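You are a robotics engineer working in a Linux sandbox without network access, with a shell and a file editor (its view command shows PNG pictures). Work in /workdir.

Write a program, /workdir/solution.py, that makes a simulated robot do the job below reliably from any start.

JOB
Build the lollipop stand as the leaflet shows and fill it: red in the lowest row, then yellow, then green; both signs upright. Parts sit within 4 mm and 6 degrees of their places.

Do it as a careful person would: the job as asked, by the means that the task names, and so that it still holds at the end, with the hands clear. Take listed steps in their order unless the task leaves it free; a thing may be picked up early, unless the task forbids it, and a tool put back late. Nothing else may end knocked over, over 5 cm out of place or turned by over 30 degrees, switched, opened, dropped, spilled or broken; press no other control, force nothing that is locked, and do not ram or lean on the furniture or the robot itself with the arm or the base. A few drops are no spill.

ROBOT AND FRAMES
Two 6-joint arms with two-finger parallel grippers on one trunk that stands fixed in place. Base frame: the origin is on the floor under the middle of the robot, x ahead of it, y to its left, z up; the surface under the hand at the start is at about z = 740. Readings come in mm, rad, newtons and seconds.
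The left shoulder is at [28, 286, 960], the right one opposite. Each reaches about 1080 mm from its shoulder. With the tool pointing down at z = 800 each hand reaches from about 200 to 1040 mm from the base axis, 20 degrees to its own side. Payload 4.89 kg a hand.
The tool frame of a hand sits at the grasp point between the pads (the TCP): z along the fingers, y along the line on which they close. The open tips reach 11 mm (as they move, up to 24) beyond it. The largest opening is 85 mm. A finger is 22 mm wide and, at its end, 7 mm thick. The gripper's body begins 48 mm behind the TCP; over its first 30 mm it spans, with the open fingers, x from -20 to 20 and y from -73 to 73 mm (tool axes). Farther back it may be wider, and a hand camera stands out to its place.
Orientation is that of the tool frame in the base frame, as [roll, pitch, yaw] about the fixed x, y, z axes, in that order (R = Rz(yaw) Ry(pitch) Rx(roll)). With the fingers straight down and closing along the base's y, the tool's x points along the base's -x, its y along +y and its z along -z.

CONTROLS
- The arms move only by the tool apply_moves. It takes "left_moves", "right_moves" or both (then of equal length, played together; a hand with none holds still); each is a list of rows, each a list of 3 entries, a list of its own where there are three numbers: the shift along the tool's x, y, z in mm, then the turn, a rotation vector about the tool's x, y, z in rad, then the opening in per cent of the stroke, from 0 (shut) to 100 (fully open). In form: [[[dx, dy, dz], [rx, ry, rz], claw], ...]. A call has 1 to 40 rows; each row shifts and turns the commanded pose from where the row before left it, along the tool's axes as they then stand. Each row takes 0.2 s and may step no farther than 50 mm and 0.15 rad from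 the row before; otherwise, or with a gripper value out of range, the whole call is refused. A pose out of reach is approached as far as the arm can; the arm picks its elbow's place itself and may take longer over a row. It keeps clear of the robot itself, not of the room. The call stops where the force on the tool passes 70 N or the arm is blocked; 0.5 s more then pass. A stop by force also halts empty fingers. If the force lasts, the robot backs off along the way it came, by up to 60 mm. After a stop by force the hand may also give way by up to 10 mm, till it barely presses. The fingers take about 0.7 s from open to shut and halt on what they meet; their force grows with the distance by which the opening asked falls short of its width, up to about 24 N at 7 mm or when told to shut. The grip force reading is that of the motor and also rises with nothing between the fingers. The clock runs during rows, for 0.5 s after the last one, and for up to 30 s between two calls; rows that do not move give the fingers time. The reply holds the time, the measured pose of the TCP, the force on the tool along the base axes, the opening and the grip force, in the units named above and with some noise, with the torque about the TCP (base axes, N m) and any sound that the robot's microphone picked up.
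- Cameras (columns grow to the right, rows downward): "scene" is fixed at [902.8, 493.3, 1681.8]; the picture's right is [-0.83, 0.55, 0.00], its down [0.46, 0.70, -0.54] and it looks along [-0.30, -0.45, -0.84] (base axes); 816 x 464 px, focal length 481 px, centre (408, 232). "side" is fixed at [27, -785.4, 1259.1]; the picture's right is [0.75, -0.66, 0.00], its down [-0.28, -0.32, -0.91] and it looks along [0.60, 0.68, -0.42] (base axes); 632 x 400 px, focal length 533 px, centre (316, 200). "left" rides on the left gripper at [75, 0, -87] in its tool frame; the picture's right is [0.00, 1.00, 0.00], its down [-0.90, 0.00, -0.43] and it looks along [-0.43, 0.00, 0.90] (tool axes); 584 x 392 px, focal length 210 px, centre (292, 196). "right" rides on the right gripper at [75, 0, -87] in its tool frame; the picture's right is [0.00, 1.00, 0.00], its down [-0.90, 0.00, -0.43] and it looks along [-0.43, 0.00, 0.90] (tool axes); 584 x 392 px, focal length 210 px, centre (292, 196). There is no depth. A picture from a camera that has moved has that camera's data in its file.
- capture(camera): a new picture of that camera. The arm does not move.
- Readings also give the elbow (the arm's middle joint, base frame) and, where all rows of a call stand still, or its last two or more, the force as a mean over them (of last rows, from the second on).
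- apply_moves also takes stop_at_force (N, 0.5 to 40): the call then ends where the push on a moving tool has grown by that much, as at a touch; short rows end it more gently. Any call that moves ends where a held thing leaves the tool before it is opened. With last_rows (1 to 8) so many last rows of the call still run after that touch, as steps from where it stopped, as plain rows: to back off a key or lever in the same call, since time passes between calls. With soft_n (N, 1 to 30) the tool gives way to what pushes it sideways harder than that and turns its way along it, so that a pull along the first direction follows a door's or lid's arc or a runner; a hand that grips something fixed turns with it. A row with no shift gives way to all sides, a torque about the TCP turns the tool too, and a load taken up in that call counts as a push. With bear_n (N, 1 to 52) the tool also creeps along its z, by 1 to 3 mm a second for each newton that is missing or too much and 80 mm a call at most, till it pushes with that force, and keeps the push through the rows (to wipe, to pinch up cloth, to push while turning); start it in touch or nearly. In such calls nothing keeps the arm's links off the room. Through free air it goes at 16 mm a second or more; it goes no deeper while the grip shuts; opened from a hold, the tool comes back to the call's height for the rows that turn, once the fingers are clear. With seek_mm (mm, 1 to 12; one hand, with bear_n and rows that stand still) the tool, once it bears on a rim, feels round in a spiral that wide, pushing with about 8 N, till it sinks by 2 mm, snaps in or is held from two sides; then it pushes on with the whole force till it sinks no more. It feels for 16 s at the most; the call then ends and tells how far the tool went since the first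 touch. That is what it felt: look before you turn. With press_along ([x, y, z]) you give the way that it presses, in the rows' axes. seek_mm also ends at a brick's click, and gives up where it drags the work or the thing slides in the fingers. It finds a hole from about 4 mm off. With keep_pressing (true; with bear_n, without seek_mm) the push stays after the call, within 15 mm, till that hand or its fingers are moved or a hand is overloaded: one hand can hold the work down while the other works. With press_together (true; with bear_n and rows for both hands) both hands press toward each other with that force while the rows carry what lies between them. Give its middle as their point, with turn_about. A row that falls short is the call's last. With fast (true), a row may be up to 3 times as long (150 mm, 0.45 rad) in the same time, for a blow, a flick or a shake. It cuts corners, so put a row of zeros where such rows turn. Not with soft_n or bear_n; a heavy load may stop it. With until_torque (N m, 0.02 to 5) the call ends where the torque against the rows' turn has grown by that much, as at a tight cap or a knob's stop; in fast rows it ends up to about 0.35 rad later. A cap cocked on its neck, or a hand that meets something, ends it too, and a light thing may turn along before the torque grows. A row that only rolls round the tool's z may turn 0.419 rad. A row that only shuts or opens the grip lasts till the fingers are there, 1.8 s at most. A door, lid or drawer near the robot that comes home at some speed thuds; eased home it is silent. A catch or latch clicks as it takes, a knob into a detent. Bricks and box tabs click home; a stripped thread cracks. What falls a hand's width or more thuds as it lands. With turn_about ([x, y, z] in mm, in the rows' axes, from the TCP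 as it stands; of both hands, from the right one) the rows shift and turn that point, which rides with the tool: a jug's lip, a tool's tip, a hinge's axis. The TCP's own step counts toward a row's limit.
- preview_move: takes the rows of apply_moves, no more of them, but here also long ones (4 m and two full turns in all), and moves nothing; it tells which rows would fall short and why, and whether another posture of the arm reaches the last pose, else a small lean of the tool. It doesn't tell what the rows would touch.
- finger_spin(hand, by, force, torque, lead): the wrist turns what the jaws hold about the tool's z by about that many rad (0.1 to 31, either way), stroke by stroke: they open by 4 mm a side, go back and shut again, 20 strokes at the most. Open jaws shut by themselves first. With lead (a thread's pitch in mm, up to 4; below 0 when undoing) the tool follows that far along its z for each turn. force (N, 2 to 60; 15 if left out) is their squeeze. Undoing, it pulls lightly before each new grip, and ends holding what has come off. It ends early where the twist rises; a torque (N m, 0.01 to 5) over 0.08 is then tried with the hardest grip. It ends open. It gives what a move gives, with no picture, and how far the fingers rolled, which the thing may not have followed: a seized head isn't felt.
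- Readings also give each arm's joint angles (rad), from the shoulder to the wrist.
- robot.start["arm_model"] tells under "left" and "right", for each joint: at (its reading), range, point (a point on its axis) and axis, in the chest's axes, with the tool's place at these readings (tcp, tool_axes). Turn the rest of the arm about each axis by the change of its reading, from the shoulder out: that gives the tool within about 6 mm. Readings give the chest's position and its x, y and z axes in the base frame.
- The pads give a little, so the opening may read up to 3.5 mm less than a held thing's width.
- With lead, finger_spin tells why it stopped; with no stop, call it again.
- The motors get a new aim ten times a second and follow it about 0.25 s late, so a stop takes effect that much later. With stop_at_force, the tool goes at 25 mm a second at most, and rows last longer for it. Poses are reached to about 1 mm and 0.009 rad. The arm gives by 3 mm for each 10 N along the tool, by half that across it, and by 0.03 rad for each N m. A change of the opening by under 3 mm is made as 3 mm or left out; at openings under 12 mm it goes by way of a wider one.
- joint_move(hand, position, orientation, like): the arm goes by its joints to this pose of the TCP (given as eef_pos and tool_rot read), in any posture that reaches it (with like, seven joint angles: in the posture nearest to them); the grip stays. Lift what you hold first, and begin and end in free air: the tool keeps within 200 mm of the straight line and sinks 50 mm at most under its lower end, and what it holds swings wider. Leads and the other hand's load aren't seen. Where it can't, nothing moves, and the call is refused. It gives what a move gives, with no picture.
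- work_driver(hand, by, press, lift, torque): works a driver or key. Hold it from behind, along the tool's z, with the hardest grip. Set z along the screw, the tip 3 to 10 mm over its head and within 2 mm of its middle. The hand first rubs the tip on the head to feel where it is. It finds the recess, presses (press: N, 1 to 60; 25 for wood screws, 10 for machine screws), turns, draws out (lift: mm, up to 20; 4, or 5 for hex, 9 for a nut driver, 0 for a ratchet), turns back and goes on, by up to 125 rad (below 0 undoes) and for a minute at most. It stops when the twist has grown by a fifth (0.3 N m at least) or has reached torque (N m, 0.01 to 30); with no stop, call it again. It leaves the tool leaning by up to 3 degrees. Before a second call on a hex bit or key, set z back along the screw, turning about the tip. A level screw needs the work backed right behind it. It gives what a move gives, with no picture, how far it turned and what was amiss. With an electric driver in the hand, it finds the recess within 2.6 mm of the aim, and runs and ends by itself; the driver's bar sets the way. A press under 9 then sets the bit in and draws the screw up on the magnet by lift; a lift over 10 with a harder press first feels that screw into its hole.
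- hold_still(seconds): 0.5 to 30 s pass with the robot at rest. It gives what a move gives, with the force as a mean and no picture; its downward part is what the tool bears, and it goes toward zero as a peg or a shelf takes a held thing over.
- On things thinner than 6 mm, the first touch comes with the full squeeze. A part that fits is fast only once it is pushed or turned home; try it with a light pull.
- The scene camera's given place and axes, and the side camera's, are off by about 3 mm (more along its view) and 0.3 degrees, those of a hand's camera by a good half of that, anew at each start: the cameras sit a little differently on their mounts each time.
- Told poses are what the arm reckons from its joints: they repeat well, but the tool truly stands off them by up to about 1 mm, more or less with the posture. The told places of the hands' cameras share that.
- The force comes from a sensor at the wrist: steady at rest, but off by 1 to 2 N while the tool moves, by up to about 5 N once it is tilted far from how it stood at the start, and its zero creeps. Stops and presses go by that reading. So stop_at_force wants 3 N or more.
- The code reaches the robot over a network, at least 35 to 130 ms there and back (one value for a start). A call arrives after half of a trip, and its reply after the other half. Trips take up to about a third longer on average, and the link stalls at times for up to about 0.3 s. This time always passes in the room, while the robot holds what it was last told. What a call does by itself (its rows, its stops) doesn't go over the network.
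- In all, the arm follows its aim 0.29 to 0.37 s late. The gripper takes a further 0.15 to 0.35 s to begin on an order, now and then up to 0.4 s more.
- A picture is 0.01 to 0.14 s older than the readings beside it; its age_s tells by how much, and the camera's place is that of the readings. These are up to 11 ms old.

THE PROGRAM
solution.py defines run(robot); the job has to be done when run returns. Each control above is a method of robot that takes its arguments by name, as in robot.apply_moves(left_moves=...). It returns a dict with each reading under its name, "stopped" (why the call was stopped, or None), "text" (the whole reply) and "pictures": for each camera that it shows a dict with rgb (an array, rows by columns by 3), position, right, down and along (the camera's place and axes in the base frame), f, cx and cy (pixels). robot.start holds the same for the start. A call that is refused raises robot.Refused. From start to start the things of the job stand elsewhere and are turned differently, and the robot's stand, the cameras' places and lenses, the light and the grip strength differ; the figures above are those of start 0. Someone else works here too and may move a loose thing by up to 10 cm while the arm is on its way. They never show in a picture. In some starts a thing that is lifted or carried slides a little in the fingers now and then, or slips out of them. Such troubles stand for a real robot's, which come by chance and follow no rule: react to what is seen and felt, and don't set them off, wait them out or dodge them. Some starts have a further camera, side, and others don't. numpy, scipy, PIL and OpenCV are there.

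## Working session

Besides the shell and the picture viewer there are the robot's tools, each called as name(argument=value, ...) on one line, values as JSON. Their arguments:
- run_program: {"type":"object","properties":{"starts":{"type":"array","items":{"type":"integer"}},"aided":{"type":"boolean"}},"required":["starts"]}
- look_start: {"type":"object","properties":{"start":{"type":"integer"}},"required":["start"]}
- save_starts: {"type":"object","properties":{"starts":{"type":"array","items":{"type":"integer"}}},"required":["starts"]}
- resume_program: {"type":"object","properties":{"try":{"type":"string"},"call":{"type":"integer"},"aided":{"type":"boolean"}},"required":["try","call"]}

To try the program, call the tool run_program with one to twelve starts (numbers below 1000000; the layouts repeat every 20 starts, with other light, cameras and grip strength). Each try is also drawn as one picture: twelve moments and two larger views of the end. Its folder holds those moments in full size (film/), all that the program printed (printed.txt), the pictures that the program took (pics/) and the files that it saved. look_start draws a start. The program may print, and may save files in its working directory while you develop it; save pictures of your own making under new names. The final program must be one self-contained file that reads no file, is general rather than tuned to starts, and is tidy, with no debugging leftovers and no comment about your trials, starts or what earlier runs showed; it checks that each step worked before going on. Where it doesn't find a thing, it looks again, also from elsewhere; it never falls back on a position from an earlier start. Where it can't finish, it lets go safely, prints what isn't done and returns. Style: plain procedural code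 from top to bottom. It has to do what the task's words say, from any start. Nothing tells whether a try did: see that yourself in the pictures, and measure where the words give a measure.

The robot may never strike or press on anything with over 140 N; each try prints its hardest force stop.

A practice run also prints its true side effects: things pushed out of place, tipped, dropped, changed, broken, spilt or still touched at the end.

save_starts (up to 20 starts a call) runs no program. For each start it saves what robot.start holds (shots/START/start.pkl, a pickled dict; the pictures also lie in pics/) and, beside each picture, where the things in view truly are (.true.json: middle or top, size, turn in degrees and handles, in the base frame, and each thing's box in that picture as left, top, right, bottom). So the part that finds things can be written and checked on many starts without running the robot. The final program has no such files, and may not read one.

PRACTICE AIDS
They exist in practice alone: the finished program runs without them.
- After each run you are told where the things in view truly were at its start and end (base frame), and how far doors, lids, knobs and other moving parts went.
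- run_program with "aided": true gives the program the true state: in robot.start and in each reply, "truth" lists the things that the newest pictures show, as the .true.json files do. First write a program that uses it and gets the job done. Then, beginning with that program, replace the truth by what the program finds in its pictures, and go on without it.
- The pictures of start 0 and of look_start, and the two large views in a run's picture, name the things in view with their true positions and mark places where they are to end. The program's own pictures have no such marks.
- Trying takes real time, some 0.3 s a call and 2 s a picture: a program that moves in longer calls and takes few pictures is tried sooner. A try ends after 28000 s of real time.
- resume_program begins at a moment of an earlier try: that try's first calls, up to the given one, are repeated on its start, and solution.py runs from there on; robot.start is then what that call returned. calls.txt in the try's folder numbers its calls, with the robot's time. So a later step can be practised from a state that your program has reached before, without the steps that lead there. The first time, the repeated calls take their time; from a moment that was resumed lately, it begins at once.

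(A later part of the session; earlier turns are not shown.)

```bash
cd /workdir && cat p5.py
```

```text
# ---------------------------------------------------------------- choosing a grasp
# A grasp is (cost, the tool's frame in the thing's frame, opening before it, width held).

STAND_OFF = 70.0
RISE = {"cheek": 50, "plate": 50, "rail": 50, "sign": 68, "green": 45, "yellow": 45, "red": 45}
MOUTH = {"cheek": 12, "plate": 12, "rail": 13, "sign": 30}


def part_grasps(kind):
    """Grasps from above on a part's faces; deep ones near its centre of mass cost least."""
    width, middle, heights, offsets, openings = {
        "cheek": (6, -21, (54, 58, 62, 66, 70), (0,), (20, 15)), "plate": (4, 0, (25, 30), (0, 18, -18), (20, 14)),
        "rail": (24, 0, (12.5, 16, 20), (0, 20, -20, 46, -46), (40, 32)), "sign": (4, 0, (48, 56, 64), (0,), (20, 14)),
    }[kind]
    return [(0.25 * (z - heights[0]) + 0.06 * abs(offset) + 0.04 * abs(tilt) + 0.15 * (openings[0] - opening),
             shift(middle + offset, 0, z) @ turn("z", flip) @ turn("y", tilt) @ DOWN @ shift(z=-14), opening, width)
            for z in heights for offset in offsets for tilt in (0, 15, -15, 25, -25) for flip in (0, 180) for opening in openings]


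def planting_grasps():
    """Grasps on a lollipop's ball, slanted so that the hand can then stand it upright."""
    return [(0.06 * abs(slant - 43) + 2.0 * bool(flip) + 0.15 * (40 - opening),
             turn("z", roll) @ turn("y", -slant) @ shift(3, 0, -16) @ turn("z", flip), opening, 25)
            for slant in (31, 41, 51, 61, 71) for roll in range(0, 360, 15) for flip in (0, 180) for opening in (40, 33)]


def moving_grasps(T):
    """All grasps from above by which a lollipop can be moved: on its ball or on its stick."""
    leans = [(0, 0)] + list(itertools.product((18, 36), range(0, 360, 45)))
    grasps = [(0.02 * lean + 0.4 * (depth - 16) + 0.15 * (40 - opening), inverse(T) @ shift(*T[:3, 3]) @ turn("z", toward)
               @ turn("y", lean) @ turn("z", roll) @ DOWN @ shift(z=-depth), opening, 25)
              for lean, toward in leans for roll in range(0, 360, 20) for depth in (16, 22, 26) for opening in (40, 32)]
    return grasps + [(1.5 + 0.05 * (along - 38) + 0.15 * (20 - opening), shift(z=along) @ turn("z", roll) @ turn("y", -slant)
                      @ shift(z=-21) @ turn("z", flip), opening, 4)
                     for along in (38, 50, 60) for slant in (81, 100) for roll in range(-30, 31, 15) for flip in (0, 180) for opening in (20, 13)]


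def release_opening(width):
    return max(width + 8, 14)


def room_at(side, poses, opening, width, obstacles, own=()):
    """The least clearance of a hand that comes to each pose open and leaves it upward shut, or the other way round."""
    poses = np.array(poses)
    room = np.where(clearance(side, poses, width, TABLE_TOP) > 0.3, 99.0, -99.0)
    steps = [(poses @ shift(z=-back), opening, obstacles + list(own)) for back in (0, 12, 25, 45, STAND_OFF)]
    for moved, gap, solids in steps + [(shift(z=up) @ poses, width, obstacles) for up in (0, 25, 68)]:
        room[room > 0] = np.minimum(room[room > 0], clearance(side, moved[room > 0], gap, solids))
    return room


def rated_grasps(name, grasps, sides, world):
    """The grasps that are free, as (merit, side, grasp), the best first."""
    T, rated = world[name], []
    for side, sizes in itertools.product(sides, {grasp[2:] for grasp in grasps}):
        group = [grasp for grasp in grasps if grasp[2:] == sizes and (T @ grasp[1])[2, 2] < -0.35]
        if group:
            rooms = room_at(side, [T @ grasp[1] for grasp in group], *sizes, surroundings(side, name, world), solids_of(name, T))
            rated += [(min(room, 7) - grasp[0] - 3 * abs((T @ grasp[1])[2, 1]) - 0.5 * sides.index(side), side, grasp)
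                      for room, grasp in zip(rooms, group) if room > 1]
    return sorted(rated, key=lambda entry: -entry[0])


def plan(name, grasps, targets, sides=None, world=None):
    """The best way to bring a thing to one of the targets, or None."""
    world, best = world or things, None
    rise = shift(z=RISE[kind_of(name)])
    for merit, side, (_, G, opening, width) in rated_grasps(name, grasps, sides or by_reach(world[name][:3, 3]), world)[:60]:
        if best and merit <= best["merit"]:
            break
        obstacles, ends = surroundings(side, name, world), [target @ G for target in targets]
        rooms = room_at(side, ends, release_opening(width), width, obstacles)
        merits = np.where(rooms > 1.5, merit - np.maximum(4 - rooms, 0) - np.linspace(0, 2, len(targets)) * (len(targets) > 2), -99)
        for k in np.argsort(-merits)[:3]:
            if rooms[k] < 1.5 or best and merits[k] <= best["merit"]:
                break
            if route(side, rise @ world[name] @ G, rise @ ends[k], width, TABLE_TOP + obstacles, load_of(name, G)):
                best = {"name": name, "side": side, "grasp": G, "opening": opening, "width": width, "target": targets[k], "merit": merits[k]}
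    return best


def best_plan(names, grasps, targets):
    plans = [plan(name, grasps, targets) for name in names]
    return max((way for way in plans if way), key=lambda way: way["merit"], default=None)


# ---------------------------------------------------------------- taking and putting down

def come_near(robot, way):
    go(robot, way["side"], things[way["name"]] @ way["grasp"] @ shift(z=-STAND_OFF), way["opening"])


def take(robot, way):
    """Grips a thing from the stand-off and lifts it clear."""
    side, name = way["side"], way["name"]
    hand, goal = hands[side], things[name] @ way["grasp"]
    hand["width"] = way["width"]
    slide(robot, side, goal @ shift(z=-45), stop_at_force=8)
    if slide(robot, side, goal, 8, stop_at_force=8) and apart(hand["pose"], goal)[0] > 4:
        raise Setback("the fingers met something on their way")
    if abs(grip(robot, side, 0) - way["width"]) > 2.5:
        raise Setback("the fingers did not close on it")
    hand.update(holds=name, taken_at=hand["pose"])
    if slide(robot, side, shift(z=RISE[kind_of(name)]) @ goal, 8):
        raise Setback("it did not come free")


def bring(robot, way, height):
    """Carries the held thing to a height above its target."""
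    load = load_of(way["name"], way["grasp"], 0 if kind_of(way["name"]) in COLOURS else 25)
    go(robot, way["side"], shift(z=height) @ way["target"] @ way["grasp"], load=load)


def lower(robot, side, goal, force=6, step=3):
    """Goes down to a pose, or until something is touched; returns the height that is left."""
    slide(robot, side, goal, step, stop_at_force=force)
    return hands[side]["pose"][2, 3] - goal[2, 3]


def let_go(robot, side):
    """Opens the fingers and draws the hand back; notes where the thing it held was left."""
    hand = hands[side]
    hand["holds"] = None
    grip(robot, side, max(release_opening(hand["width"]), hand["gap"] + 6 * (hand["gap"] < 79)))
    slide(robot, side, hand["pose"] @ shift(z=-STAND_OFF), 12)


def recover(robot):
    """After a setback: puts back what a hand still holds, and frees the hands."""
    for side, hand in hands.items():
        name = hand["holds"]
        try:
            if name:
                grasp = inverse(things[name]) @ hand["taken_at"]
                slide(robot, side, shift(z=25) @ hand["pose"], 8, stop_at_force=15)
                go(robot, side, shift(z=RISE[kind_of(name)]) @ hand["taken_at"], load=load_of(name, grasp))
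                lower(robot, side, hand["taken_at"])
        except Setback as trouble:
            print(f"The {name} could not be put back: {trouble}")
            if hand["holds"]:
                lower(robot, side, shift(z=TABLE + 30 - hand["pose"][2, 3]) @ hand["pose"])
        if hand["holds"] or hand["gap"] < 80 and hand["pose"][2, 3] < 1000:
            let_go(robot, side)


# ---------------------------------------------------------------- building the stand

def fit_part(views, name, T):
    """A part's frame as the pictures show it, and whether they show it well."""
    if kind_of(name) == "rail":
        views = [without(view, others(name, *(n for n in things if kind_of(n) in ("cheek", "rail", "rack", "block"))), 1) for view in views]
        T, rings = fit_dots(views, RAIL_HOLES, T, "blue", 6, (5, 5, 5, 0.5, 4, 3))
        LOG("fit", name, rings, six(T), off(name, T))  # dbg
        return T, rings >= max(4, 2.4 * len(views))
    foot = carry(T, box(-120, 120, -4, 4, -10, 13) * [np.abs(SHAPES[kind_of(name)])[..., 0].max() / 115, 1, 1])
    clear = []
    for view in views:
        front = np.sign(carry(inverse(T), view["at"][:3, 3])[1])
        hiding = [piece for other, at in things.items() if other not in (name, "base", "rack", "leaflet") for piece in pieces_of(other, at)
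                  if kind_of(other) == kind_of(name) or front * carry(inverse(T), piece.mean(0))[1] > 0]
        clear.append(without(view, hiding + [foot]))
    T, share, _ = fit_outline(clear, SHAPES[kind_of(name)], T, PAINT[kind_of(name)], (5, 5, 5, 3, 3, 3), (12, 6, 3, 2.5))
    LOG("fit", name, round(share, 2), six(T), off(name, T))  # dbg
    return T, share > 0.5


def measure(robot, side, name):
    """Looks at a part from several sides and notes where it really is."""
    T = things[name]
    middle, along = np.mean(np.vstack(pieces_of(name, T)), 0), heading(T[:3, 0])
    if kind_of(name) == "rail":
        views = look(robot, side, middle, (along + 90, along - 90), 22, 200)
    else:
        views = look(robot, side, middle, along + np.array([55, 125, 235, 305]), 38, 240)
    T, seen = fit_part(views, name, T) if views else (T, False)
    if not seen:
        raise Setback("it is not where it should be")
    things[name] = T
    return views


def fit_base(views, held=()):
    views = [without(view, others() + list(held)) for view in views]
    base, share, _ = fit_outline(views, SHAPES["base"], things["base"], "dark", 2 * np.array(FLAT))
    LOG("base", len(views), round(share, 2), six(inverse(things["base"]) @ base), off("base", base))  # dbg
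    if share < 0.5:
        raise Setback("the base is not where it was")
    return base


def across_cheeks(seat):
    """A seat that spans the cheeks, moved to where the cheeks really stand."""
    points = [carry(seats[name], carry(inverse(nominal), seat[:3, 3] + [0, nominal[1, 3], 0]))
              for name, nominal in zip(sorted((n for n in seats if kind_of(n) == "cheek"), key=lambda n: seats[n][1, 3]), CHEEK_SEATS)]
    return lying(*np.mean(points, 0)[:2], heading(points[1] - points[0]), seat[2, 3])


def sits(T, seat):
    """Whether a part is in a seat on the base, either way round."""
    errors = [apart(T, things["base"] @ seat @ turn("z", flip)) for flip in (0, 180)]
    return any(distance < 3 and angle < 4 for distance, angle in errors)


def insert_part(robot, way):
    """Lowers the held part into its seat, feeling for the seat where it does not go straight in."""
    side, name, hand = way["side"], way["name"], hands[way["side"]]
    seat, rise = inverse(things["base"]) @ way["target"], RISE[kind_of(name)]
    bring(robot, way, rise)
    view = take_picture(robot, side)
    held = view["tool"] @ inverse(way["grasp"])
    if kind_of(name) == "rail":
        held, rings = fit_dots([view], RAIL_HOLES, held, "blue", 6, (4, 0.3, 5, 0.2, 3, 0.3), 10)
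        LOG("held", rings, six(way["grasp"] @ inverse(view["tool"]) @ held), off(name, held))  # dbg
        way["grasp"] = inverse(held) @ view["tool"]
    LOG("held", off(name, held))  # dbg
    base = fit_base([view], pieces_of(name, held))
    if apart(base @ seat, things["base"] @ seat)[0] > 2.5:
        set_base(base)
    mouth, first = MOUTH[kind_of(name)], None
    for offset in ((0, 0), (-1.2, 0), (1.2, 0), (0, 1), (0, -1), (-2.4, 0), (2.4, 0), (-1.2, 1.5), (1.2, -1.5), (1.2, 1.5), (-1.2, -1.5)):
        goal = things["base"] @ seat @ shift(*offset) @ way["grasp"]
        if first is None:
            slide(robot, side, shift(z=rise - 3) @ goal)
            stop = slide(robot, side, shift(z=mouth + 8) @ goal, 2, stop_at_force=4)
        if not stop or first is not None:
            slide(robot, side, shift(z=max(first or 0, mouth) + 3) @ goal)
            lower(robot, side, shift(z=-3) @ goal, 4, 1)
        left = hand["pose"][2, 3] - goal[2, 3]
        LOG("left", offset, round(left, 1), (inverse(goal @ inverse(way["grasp"])) @ hand["pose"] @ inverse(way["grasp"]))[:2, 3])  # dbg
        first = left if first is None else first
        if left < max(first - 4, 7 - 4 * (kind_of(name) == "rail")):
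            break
        slide(robot, side, shift(z=3) @ hand["pose"])
    else:
        lower(robot, side, things["base"] @ seat @ way["grasp"], 4, 1)
    things[name] = things["base"] @ seat
    let_go(robot, side)


def find_again(robot, kind, attempt):
    """Looks over the whole table for the base and for the loose things."""
    views = survey(robot, (-25 * (attempt % 3), 35 * (attempt % 3 - 1)))
    if kind in COLOURS:
        views += check_holes(robot)
        return all([find_lollipops(views, colour) for colour in COLOURS])
    if kind == "rail":
        return find_rails(views)
    return True


def fit_in(robot, kind, seat):
    """One attempt at putting a loose part of a kind in a seat."""
    flips = (0,) if kind == "cheek" else (0, 180)
    targets = [things["base"] @ seat @ turn("z", flip) for flip in flips]
    name = next((name for name in loose(kind) if sits(things[name], seat)), None)
    if name is None:
        way = best_plan(loose(kind)[:1] if kind == "cheek" else loose(kind), part_grasps(kind), targets)
        if way is None:
            raise Setback("no grasp is free")
        name, side = way["name"], way["side"]
        set_base(fit_base(look(robot, side, things["base"][:3, 3], heading(things["base"][:3, 0]) + np.array([0, 120, 240]), 20, 280)))
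        measure(robot, side, name)
        way = plan(name, part_grasps(kind), [things["base"] @ seat @ turn("z", flip) for flip in flips], [side])
        if way is None:
            raise Setback("no grasp is free")
        LOG("way", side, name, round(way["merit"], 1), six(way["grasp"]), way["opening"])  # dbg
        come_near(robot, way)
        take(robot, way)
        insert_part(robot, way)
    else:
        side = by_reach(things[name][:3, 3])[0]
    set_base(fit_base(measure(robot, side, name)))
    LOG("sits", six(inverse(things["base"] @ seat) @ things[name]))  # dbg
    if not sits(things[name], seat):
        raise Setback("it does not sit right")
    seats[name] = inverse(things["base"]) @ things[name]


# ---------------------------------------------------------------- filling the stand

def hole_seats():
    """For the lollipop of each hole, by its name: how it stands on the base. The top row comes first."""
    rails = sorted((seat if seat[1, 0] > 0 else seat @ turn("z", 180) for name, seat in seats.items() if kind_of(name) == "rail"),
                   key=lambda seat: -seat[2, 3])
    return {f"{colour} lollipop {n + 1}": shift(*carry(rail, hole + UP * (STICK - HOLE_DEPTH))) @ turn("z", 180) @ DOWN
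            for colour, rail in zip(COLOURS, rails) for n, hole in enumerate(RAIL_HOLES)}


def stands(T, hole):
    return np.linalg.norm(T[:2, 3] - hole[:2, 3]) < 8 and abs(T[2, 3] - hole[2, 3]) < 5


def check_holes(robot):
    """Looks at the rows and notes in which holes a lollipop stands; returns the pictures."""
    middle, front = carry(things["base"], (0, 0, 120)), heading(-things["base"][:3, 0])
    views = look(robot, by_reach(middle)[0], middle, front + np.array([-60, 0, 60]), 35, 220)
    for name, seat in hole_seats().items():
        T, wrapper, stick = fit_lollipop(views, kind_of(name), things["base"] @ seat, (3, 3, 3, 1, 1))
        LOG("hole", name, round(wrapper, 2), round(stick, 2), six(inverse(things["base"] @ seat) @ T), off(name, T))  # dbg
        if wrapper > 0.7 and stands(T, things["base"] @ seat):
            things[name], seats[name] = T, inverse(things["base"]) @ T
        elif name in seats:
            del things[name], seats[name]
    return views


def take_lollipop(robot, way):
    """Has a last look at a lollipop, takes it, and sees how it lies in the fingers."""
    side, name = way["side"], way["name"]
    LOG("way", side, name, round(way["merit"], 1), six(way["grasp"]), way["opening"], things[name][:3, 3])  # dbg
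    come_near(robot, way)
    T, wrapper, stick = fit_lollipop([take_picture(robot, side)], kind_of(name), things[name], (3, 3, 0.3, 1.5, 1.5))
    LOG("pre", round(wrapper, 2), round(stick, 2), six(inverse(things[name]) @ T), off(name, T))  # dbg
    if wrapper < 0.75 or apart(T, things[name])[0] > 7:
        raise Setback("it is not where it was seen")
    things[name] = T
    take(robot, way)


def plant(robot, way):
    """Stands the held lollipop in its hole."""
    side, name = way["side"], way["name"]
    seat = inverse(things["base"]) @ way["target"]
    view = take_picture(robot, side)
    held, wrapper, stick = fit_across_sight(view, kind_of(name), view["tool"] @ inverse(way["grasp"]), 6)
    LOG("held", round(wrapper, 2), round(stick, 2), (inverse(view["tool"]) @ held)[:3, 3], six(way["grasp"] @ inverse(view["tool"]) @ held), off(name, held))  # dbg
    if wrapper < 0.7:
        raise Setback("it is not seen in the fingers")
    way["grasp"] = inverse(held) @ view["tool"]
    bring(robot, way, RISE[kind_of(name)])
    slide(robot, side, shift(z=HOLE_DEPTH + 11) @ way["target"] @ way["grasp"])
    view = take_picture(robot, side)
    held, wrapper, stick = fit_across_sight(view, kind_of(name), view["tool"] @ inverse(way["grasp"]), 0.01)  # dbg
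    LOG("hover", round(wrapper, 2), round(stick, 2), six(way["grasp"] @ inverse(view["tool"]) @ held), off(name, held))  # dbg
    rails = [rail for rail in seats if kind_of(rail) == "rail"]
    hiding = [piece for other in seats if kind_of(other) in COLOURS for piece in pieces_of(other, things[other])]
    dots = np.vstack([carry(seats[rail], RAIL_HOLES) for rail in rails])
    view = without(view, hiding + pieces_of(name, view["tool"] @ inverse(way["grasp"])), 1)
    base, rings = fit_dots([view], dots, things["base"], "blue", 6, (2, 2, 0.3, 0, 0, 0.5))
    LOG("rings", rings, six(inverse(things["base"]) @ base))  # dbg
    set_base(base if rings else fit_base([view]))
    hole = things["base"] @ seat
    for offset in ((0, 0), (2.5, 0), (-2.5, 0), (0, 2.5), (0, -2.5)):
        goal = hole @ shift(*offset) @ way["grasp"]
        slide(robot, side, shift(z=HOLE_DEPTH + 7) @ goal)
        left = lower(robot, side, shift(z=1.5) @ goal, 4)
        LOG("left", round(left, 1))  # dbg
        if left < 7:
            things[name] = hole
            return let_go(robot, side)
        slide(robot, side, shift(z=10) @ hands[side]["pose"])
    raise Setback("the stick does not find the hole")


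def spare_places(name, world):
    """Free places on the table where a lollipop could lie, the nearest first."""
    dip = np.degrees(np.arcsin((BALL - STICK_RADIUS) / STICK))
    places = np.array([pointing((x, y, TABLE + BALL), (turn("z", yaw) @ turn("y", dip))[:3, 0]) for yaw in (0, 40, -40, 80, -80)
                       for x in np.arange(400, things["leaflet"][0, 3] - 90, 40) for y in np.arange(things["block"][1, 3] - 200, 360, 40)])
    room = nearness(placed(places, solids_of(name, np.eye(4))), surroundings("left", name, world), 60)
    places = places[room > 45]
    return places[np.argsort(np.linalg.norm(places[:, :3, 3] - things[name][:3, 3], axis=1))]


def move_aside(robot, name, holes, world):
    """Lays a lollipop down where it can be taken for planting; returns whether there was a way to."""
    for place in spare_places(name, world)[::5][:12]:
        later = plan(name, planting_grasps(), holes, world={**world, name: place})
        way = later and later["merit"] > 2 and plan(name, moving_grasps(things[name]), [shift(z=1) @ place @ turn("z", roll) for roll in range(0, 360, 10)])
        if way:
            take_lollipop(robot, way)
            bring(robot, way, RISE[kind_of(name)])
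            lower(robot, way["side"], way["target"] @ way["grasp"], 4)
            things[name] = place
            let_go(robot, way["side"])
            return True
    return False


def fill_hole(robot, hole_name):
    """One attempt at standing a loose lollipop in a hole, unless one is there."""
    if hole_name in seats:
        return
    colour, hole = kind_of(hole_name), things["base"] @ hole_seats()[hole_name]
    holes = [hole @ turn("z", swing) for swing in sorted(range(-165, 181, 15), key=abs)]
    way = best_plan(loose(colour), planting_grasps(), holes)
    if way is None and any(move_aside(robot, name, holes, things) for name in loose(colour)):
        way = best_plan(loose(colour), planting_grasps(), holes)
    if way is None:
        raise Setback("no grasp is free")
    take_lollipop(robot, way)
    plant(robot, way)
    T, wrapper, stick = fit_across_sight(take_picture(robot, way["side"]), colour, things[way["name"]], 1)
    LOG("stands", round(wrapper, 2), round(stick, 2), six(inverse(things[way["name"]]) @ T), off(colour, T))  # dbg
    if wrapper < 0.7 or not stands(T, things[way["name"]]):
        raise Setback("it does not stand in its hole")
    del things[way["name"]]
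    things[hole_name], seats[hole_name] = T, inverse(things["base"]) @ T


# ---------------------------------------------------------------- the job

def persist(robot, what, kind, step, *arguments):
    """Does a step; after a setback it frees the hands, looks again and tries anew."""
    LOG("=====", what)  # dbg
    for attempt in range(6):
        try:
            if attempt:
                find_again(robot, kind, attempt)
            return step(robot, *arguments)
        except Setback as trouble:
            print(f"{what}: {trouble}")
            LOG("!!!!!", what, trouble)  # dbg
            recover(robot)
    raise Setback(what)


def run(robot):
    for side in SIDES:
        hands[side] = {"opening": 85.0, "holds": None, "width": 0.0}
    note(robot.start)
    for side, hand in hands.items():
        hand["mount"] = inverse(hand["pose"]) @ camera_frame(robot.start["pictures"][side])
    try:
        learn_table(robot, (0, 0))
        for seat in CHEEK_SEATS:
            persist(robot, "a cheek", "cheek", fit_in, "cheek", seat)
        persist(robot, "the price plate", "plate", fit_in, "plate", PLATE_SEAT)
        for seat in RAIL_SEATS:
            persist(robot, "a rail", "rail", fit_in, "rail", across_cheeks(seat))
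        for name in hole_seats():
            persist(robot, name, kind_of(name), fill_hole, name)
        persist(robot, "the sign", "sign", fit_in, "sign", across_cheeks(SIGN_SEAT))
        check_holes(robot)
        print("The stand is built and filled.", len(seats))
    except Setback as trouble:
        print(f"Not done: {trouble}, and the steps after it.")
    for side in SIDES:
        go(robot, side, REST[side], 85)
```

```bash
cd /workdir && cat lg.sh rep.py res.py; ls runs | tail -30; cat mont.py
```

```text
#!/bin/bash
# lg.sh rundir : log without moves and detections
grep -v '^   [.#]' runs/$1/log.txt | grep -v '^\(green\|red\|yellow\) \[' | grep -v '^\(leaflet\|block\|slot\|rail [01]\)'
# replay helpers: loads the program + a run's pictures
import json,glob,sys,time,pickle,os
for f in ('p1.py','p2.py','p3.py','dbg.py','p4.py','p5.py'): exec(open('/workdir/'+f).read())
def LOG(*a): print(*a)
LAST['p']={}
def rundir(n,s=None): return sorted(glob.glob(f'/workdir/runs/{n:03d}_start{"*" if s is None else s}'))
def metas(D): return [json.loads(l) for l in open(D+'/meta.jsonl')]
def pics(D): return sorted([f for f in glob.glob(D+'/pics/*.png') if not os.path.basename(f).startswith('000')],key=lambda f:int(os.path.basename(f).split('_')[0]))
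def load(D,k,M=None,F=None):
    M=M or metas(D); F=F or pics(D); m=M[k]; f=F[k]; p=json.load(open(f.replace('.png','.json')))
    v=dict(m,rgb=cv2.imread(f)[:,:,::-1].astype(np.float32)/np.float32(m['tint']),at=np.array(m['at']),tool=np.array(m['tool']),f=p['f'],centre=np.array([p['cx'],p['cy']])-.5,channels={},file=f)
    v['open']=free_of(v,[carry(v['tool'],q) for q in hand_outline(m['gap'])])
    return v
def state(v):
    things.clear(); seats.clear()
    things.update({k:np.array(a) for k,a in v['things'].items()})
    seats.update({k:inverse(things['base'])@things[k] for k in v['seats']})
    LAST['p']={'truth':v['truth']}
def show(v,pieces=(),pts=(),sc=1):
    im=np.clip(v['rgb']*(0.65+0.35*v['open'][...,None]),0,255).astype(np.uint8)[:,:,::-1].copy()
    im=cv2.resize(im,None,fx=sc,fy=sc,interpolation=cv2.INTER_CUBIC)
    for P in pieces:
        q,n=outline_samples(v,P)
        for a in project(v,q)[0]: cv2.circle(im,tuple(int(k) for k in (a+.5)*sc),0,(0,255,255),1)
    for p in pts: cv2.circle(im,tuple(int(k) for k in np.clip((project(v,p)[0]+.5)*sc,-9999,9999)),1,(255,255,0),-1)
    return im
def crop(v,im,point,half,sc=1):
    c=(project(v,point)[0]*sc).astype(int); h=int(half*sc); im=cv2.copyMakeBorder(im,h,h,h,h,cv2.BORDER_CONSTANT)
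    c=np.clip(c,0,[im.shape[1]-2*h,im.shape[0]-2*h]); return im[c[1]:c[1]+2*h,c[0]:c[0]+2*h]
def sheet(ims,cols,name='v/a.png'):
    ims=list(ims)+[np.zeros_like(ims[0])]*(-len(ims)%cols)
    cv2.imwrite('/workdir/'+name,np.vstack([np.hstack(ims[i:i+cols]) for i in range(0,len(ims),cols)]))

def restore(robot, D, k):
    M=[json.loads(l) for l in open('/workdir/runs/'+D+'/meta.jsonl')]; m=M[k]
    import pickle
    for side in SIDES: hands[side]={"opening":85.0,"holds":None,"width":0.0}
    things.update({a:np.array(b) for a,b in m['things'].items()})
    seats.update({a:inverse(things['base'])@things[a] for a in m['seats']})
    import glob,os
    F=sorted([f for f in glob.glob('/workdir/runs/'+D+'/pics/*.json') if not os.path.basename(f).startswith('000')],key=lambda f:int(os.path.basename(f).split('_')[0]))
    for side in SIDES:
        j=max(i for i,x in enumerate(M) if x['side']==side); told=camera_frame(json.load(open(F[j])))
        hands[side].update(tint=np.float32(M[j]['tint']),correction=inverse(told)@np.array(M[j]['at']),mount=inverse(np.array(M[j]['tool']))@told)
    h=hands[m['side']]; h['holds']=m['holds']; h['opening']=0 if m['holds'] else m['gap']; h['width']=m['gap']
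    note(robot.hold_still(seconds=0.5)); LAST['n']=m['n']+1
    return m
006_start17
006_start18
006_start19
007_start0
008_start4
009_start14
010_start14
011_start0
011_start1
011_start14
011_start2
011_start3
011_start5
011_start6
011_start7
012_start5
013_start10
013_start11
013_start12
013_start5
013_start6
013_start7
013_start8
013_start9
014_start0
015_start0
016_start0
017_start0
018_start0
019_start0
import sys, cv2, numpy as np
# usage: mont.py out cols scale files...
out=sys.argv[1]; cols=int(sys.argv[2]); sc=float(sys.argv[3])
ims=[]
for f in sys.argv[4:]:
    im=cv2.imread(f)
    if im is None: continue
    im=cv2.resize(im,None,fx=sc,fy=sc,interpolation=cv2.INTER_CUBIC if sc>1 else cv2.INTER_AREA)
    cv2.putText(im,f[-28:],(3,12),cv2.FONT_HERSHEY_SIMPLEX,0.4,(0,255,255),1)
    ims.append(im)
h=max(i.shape[0] for i in ims); w=max(i.shape[1] for i in ims)
rows=(len(ims)+cols-1)//cols
M=np.zeros((rows*h,cols*w,3),np.uint8)
for k,i in enumerate(ims):
    M[(k//cols)*h:(k//cols)*h+i.shape[0],(k%cols)*w:(k%cols)*w+i.shape[1]]=i
cv2.imwrite(out,M)
```

View /workdir/start0/pics/000_scene.png

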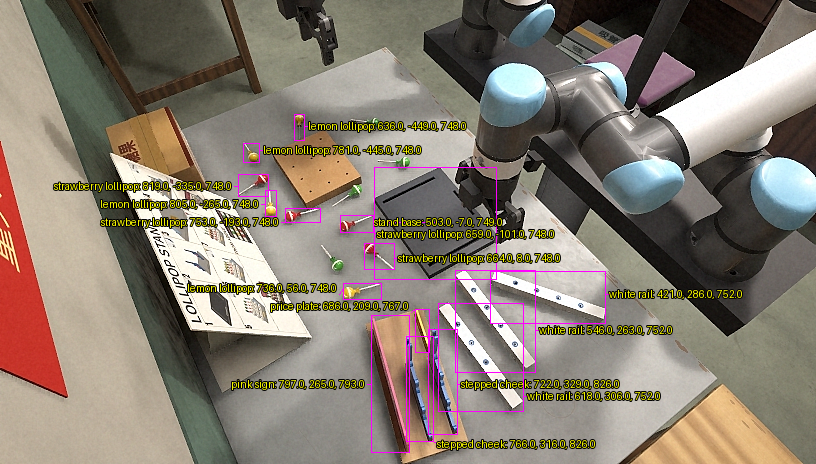

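```bash
cd /workdir && ./lg.sh 019_start0 | cut -c1-200 | tail -75; tail -30 runs/019_start0/log.txt | cut -c1-260
```

```text
pre 0.94 0.91 [ 1.3 -0.7 -0.3 -0.2 -0.4 -0. ] 
way right green 2 5.3 [ 16.1   0.   -2.4   0.  -71.    0. ] 40 [ 480.  -215.5  752.5]
pre 0.96 0.86 [-0.3  1.2 -1.8  1.2 -2.4 -0. ] 
held 0.94 0.68 [-1.8 -0.6 16.9] [-0.5 -0.6  1.4 -0.3  2.3  0. ] 
hover 0.82 0.31 [ 0.   0.7 -0.1 -2.6 -0.  -0. ] 
rings 2 [-0.4  0.3 -0.4  0.   0.  -0.1]
left 0.5
stands 0.92 -0.03 [  0.2   0.3  -1.4   3.2 -10.4  -0. ] 
===== green lollipop 4
way right green 4 -0.0 [  20.7    0.    41.6 -137.9   -0.   115.7] 13 [ 611.7 -180.7  752.5]
pre 0.96 0.89 [ 0.1 -0.6  0.   0.1 -3.2  0. ] 
way right green 4 5.3 [ 16.1   0.   -2.4   0.  -71.    0. ] 40 [ 520.  -215.5  752.5]
pre 0.96 0.92 [ 0.3  0.9  1.4 -0.4 -1.5 -0. ] 
held 0.92 0.91 [-1.8 -0.4 16.9] [-0.5 -0.4  1.4 -0.1  3.2  0. ] 
hover 0.83 0.06 [ 0.1 -1.  -0.2  1.7 -0.  -0. ] 
rings 1 [-0.8 -0.1 -0.1  0.   0.   0.1]
left -0.2
stands 0.91 0.04 [  0.2  -0.3  -1.7   1.9 -11.7  -0. ] 
===== yellow lollipop 1
way right yellow 3 6.9 [ 12.8   0.  -10.1   0.  -41.    0. ] 40 [ 621.1 -476.7  752.5]
pre 0.96 0.93 [-0.5 -0.3  0.7 -0.1 -0.5  0. ] truth[-0.3  1.1  2.1]t81
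held 0.94 0.9 [-0.7 -0.6 17.8] [ 0.6 -0.6  2.9 -0.7  1.2 -0. ] truth[-0.5  0.5  1.5]t81
hover 0.87 -0.04 [-0.   0.5 -0.1 -0.  -0.  -0. ] truth[-0.7  0.2  1.2]t3
rings 8 [ 1.9 -0.1  0.6  0.   0.   0.1]
left 0.5
stands 0.91 0.16 [ 0.4 -0.3  0.8  0.5 -4.2 -0. ] truth[ 2.   0.8 -0.1]t4
===== yellow lollipop 2
way right yellow 4 5.9 [ 15.4   0.   -5.1   0.  -61.    0. ] 40 [ 814.2 -238.3  752.5]
pre 0.97 0.97 [-2.5  1.1 -0.2  0.6  0.3  0. ] truth[ 1.5 -1.7 -0.2]t81
held 0.9 0.83 [-3.4 -0.1 15.7] [ 0.1 -0.1 -0.5 -0.   1.  -0. ] truth[ 0.9 -1.4  0.1]t80
hover 0.86 -0.07 [ 0.1  0.1 -0.3 -0.  -0.  -0. ] truth[-0.7 -0.4  0.7]t3
rings 3 [-0.6 -0.2 -0.2  0.   0.   0.1]
left 0.8
stands 0.88 0.15 [ -0.1  -0.5  -1.   -0.6 -10.2   0. ] truth[ 5.9 -0.4  1. ]t4
===== yellow lollipop 3
way right yellow 1 5.9 [ 15.4   0.   -5.1   0.  -61.    0. ] 40 [ 780.7 -416.4  752.5]
pre 0.95 0.93 [-3.4  0.4 -0.7  0.2 -1.4 -0. ] truth[ 2.8 -1.2  0.6]t81
held 0.93 0.93 [-2.6 -0.5 16.3] [-0.1 -0.5  0.5  0.7  0.3  0. ] truth[ 2.1 -1.   0.6]t81
hover 0.87 -0.05 [ 0.   0.4 -0.1  0.  -0.   0. ] truth[ 1.  -0.2  1.5]t1
rings 2 [-0.5  0.2 -0.2  0.   0.  -0. ]
left 15.8
left 15.9
left 0.4
stands 0.87 0.29 [-0.1  0.6 -0.8  1.4 -7.9 -0. ] truth[3.9 0.5 1. ]t4
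===== yellow lollipop 4
way left yellow 2 5.2 [ 16.1   0.   -2.4   0.  -71.    0. ] 40 [764.6  50.2 752.5]
!!!!! yellow lollipop 4 there is no clear way
hole green lollipop 1 0.89 0.22 [ 2.6 -2.2 -0.2  0.9  1.1  0. ] 
hole green lollipop 2 0.93 0.09 [ 2.4 -1.7 -0.6 -1.   0.2 -0. ] 
hole green lollipop 3 0.93 0.09 [ 2.5  0.4 -0.6 -0.3  0.5  0. ] 
hole green lollipop 4 0.91 0.22 [ 2.5  1.  -0.6 -0.2  0.6  0. ] 
hole yellow lollipop 1 0.91 0.24 [ 2.9 -1.3 -0.3  0.2  3.   0. ] truth[-5.2  1.6  0.5]t4
hole yellow lollipop 2 0.93 0.51 [  2.4  -1.5  -1.2   1.6 -11.8  -0. ] truth[3.9 1.6 1.4]t4
hole yellow lollipop 3 0.93 0.47 [  2.5   0.9  -1.5  -1.  -12.1   0. ] truth[ 3.7 -1.1  1.8]t4
hole yellow lollipop 4 0.02 0.17 [-17.5  -1.   26.7   1.7  15.8   0. ] truth[ 16.  -44.5 -20.3]t4
hole red lollipop 1 0.0 0.48 [-10.7   0.6  28.1   5.2   1.2  -0. ] truth[-195.7  -14.    42.8]t81
hole red lollipop 2 0.0 0.1 [-11.4   0.9  17.3   2.1   9.3   0. ] truth[-206.4   44.6   21.8]t81
hole red lollipop 3 -0.0 -0.05 [-6.2 -1.5  6.6 -2.7  9.3 -0. ] truth[-213.2   -5.2   32.9]t81
hole red lollipop 4 0.0 0.56 [-7.9 -2.8 22.1 -5.9 -6.3  0. ] truth[-188.9  -55.3   67.3]t81
way left yellow 1 5.0 [ 16.1   0.   -2.4   0.  -71.    0. ] 40 [764.4  50.1 752.5]
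pre 0.97 0.96 [-0.2  0.3 -0.3 -0.2 -1.7  0. ] truth[ 0.2 -0.   0.7]t81
held 0.94 0.95 [-2.9  0.1 16.1] [-0.   0.1  0.1 -0.1  2.1  0. ] truth[ 0.1  0.4 -0.2]t82
hover 0.69 0.38 [ 0.1  2.1 -0.4 -2.  -0.  -0. ] truth[-1.  -2.8  1.6]t2
rings 4 [ 1.8  0.1 -0.8  0.   0.  -0.1]
left 14.1
left -0.3
stands 0.87 0.04 [  0.4  -0.6  -3.5  -1.3 -14.1  -0. ] truth[9.7 1.2 1.7]t3
===== red lollipop 1
way right red 3 6.9 [ 12.8   0.  -10.1   0.  -41.    0. ] 40 [671.9 -20.4 752.5]
!!!!! red lollipop 1 there is no clear way
!!!!! red lollipop 1 there is no clear way
!!!!! red lollipop 1 there is no clear way
!!!!! red lollipop 1 there is no clear way
!!!!! red lollipop 1 there is no clear way
!!!!! red lollipop 1 there is no clear way
   .476 l t970 n8 {'stop_at_force': 4} at[489.2  69.9 891.1] err[-13.4  -0.5  -4.2  -0.1   0.1   0.2] F[-2.6, -0.5, 0.9] gap24.8 stopped in row 6 (left hand): the force on the tool changed by as much as was asked; the commanded pose now lies on the row's line,
left 14.1
   .477 l t971 n1  at[489.5  69.9 900.9] err[ 0.1  0.2  0.3 -0.   0.   0. ] F[-2.9, -0.8, 0.4] gap24.8  
   .478 l t972 n1  at[487.6  71.1 900.3] err[-0.9 -0.3  0.1  0.1  0.1 -0.3] F[-2.7, -0.3, 0.7] gap24.8  
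   .479 l t974 n8 {'stop_at_force': 4} at[488.   71.9 876.7] err[ 0.2  0.6  0.4 -0.1 -0.4  0.1] F[-2.8, -1.3, 1.1] gap24.8  
left -0.3
   .480 l t976 n1  at[487.1  72.6 876.7] err[ 0.3  0.1 -1.1  0.   0.   0. ] F[-2.9, -0.5, 1.5] gap33.5  
   .481 l t978 n6  at[430.  107.5 897.3] err[-0.8 -0.4 -0.  -0.   0.   0. ] F[-3.2, -0.9, 0.9] gap33.5  
   #482 picture 128 fill_hole<persist
stands 0.87 0.04 [  0.4  -0.6  -3.5  -1.3 -14.1  -0. ] truth[9.7 1.2 1.7]t3
===== red lollipop 1
way right red 3 6.9 [ 12.8   0.  -10.1   0.  -41.    0. ] 40 [671.9 -20.4 752.5]
!!!!! red lollipop 1 there is no clear way
   .483 l t982 n1  at[430.1 107.4 897.2] err[ 0.1 -0.   0.2  0.   0.   0. ] F[-2.8, -0.7, 0.9] gap39.5  
   .484 l t983 n6  at[421.2 112.4 901.6] err[-1.3 -0.4 59.   0.1  0.5  0. ] F[-3.3, -1.5, 1.0] gap39.5  
!!!!! red lollipop 1 there is no clear way
   .485 l t984 n1  at[421.2 112.4 901.6] err[0. 0. 0. 0. 0. 0.] F[-3.1, -1.4, 1.2] gap45.5  
   .486 l t985 n6  at[418.  114.4 903.6] err[-0.8  0.  65.8 -0.1  0.5  0. ] F[-2.7, -0.8, 0.7] gap45.5  
!!!!! red lollipop 1 there is no clear way
   .487 l t987 n1  at[418.1 114.4 903.6] err[-0.   0.1  0.1  0.1  0.  -0. ] F[-2.6, -0.9, 0.6] gap51.5  
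   .488 l t988 n6  at[413.3 116.5 906.5] err[-1.2 -0.7 64.2 -0.   0.   0. ] F[-2.5, -0.8, 1.4] gap51.5  
!!!!! red lollipop 1 there is no clear way
   .489 l t989 n1  at[413.3 116.5 906.5] err[ 0.   0.   0.  -0.1 -0.   0. ] F[-2.5, -0.9, 1.3] gap57.5  
   .490 l t990 n6  at[410.2 118.6 909.5] err[-1.7  0.2 65.5  0.1  0.5  0. ] F[-3.0, -1.3, 0.8] gap57.5  
!!!!! red lollipop 1 there is no clear way
   .491 l t991 n1  at[410.2 118.6 909.5] err[0. 0. 0. 0. 0. 0.] F[-2.8, -1.2, 1.0] gap63.5  
   .492 l t992 n6  at[405.8 121.1 912. ] err[-0.8 -0.2 64.4 -0.   0.   0. ] F[-3.0, 0.1, 1.6] gap63.5  
!!!!! red lollipop 1 there is no clear way
   .493 l t993 n1  at[405.8 121.  912.1] err[-0.1 -0.1  0.  -0.5  0.1 -0.2] F[-2.2, 0.3, 1.2] gap69.5  
   .494 l t994 n6  at[401.6 122.8 914.9] err[-1.3 -0.6 64.8 -0.   0.5  0. ] F[-3.3, -0.2, 1.7] gap69.5  
```

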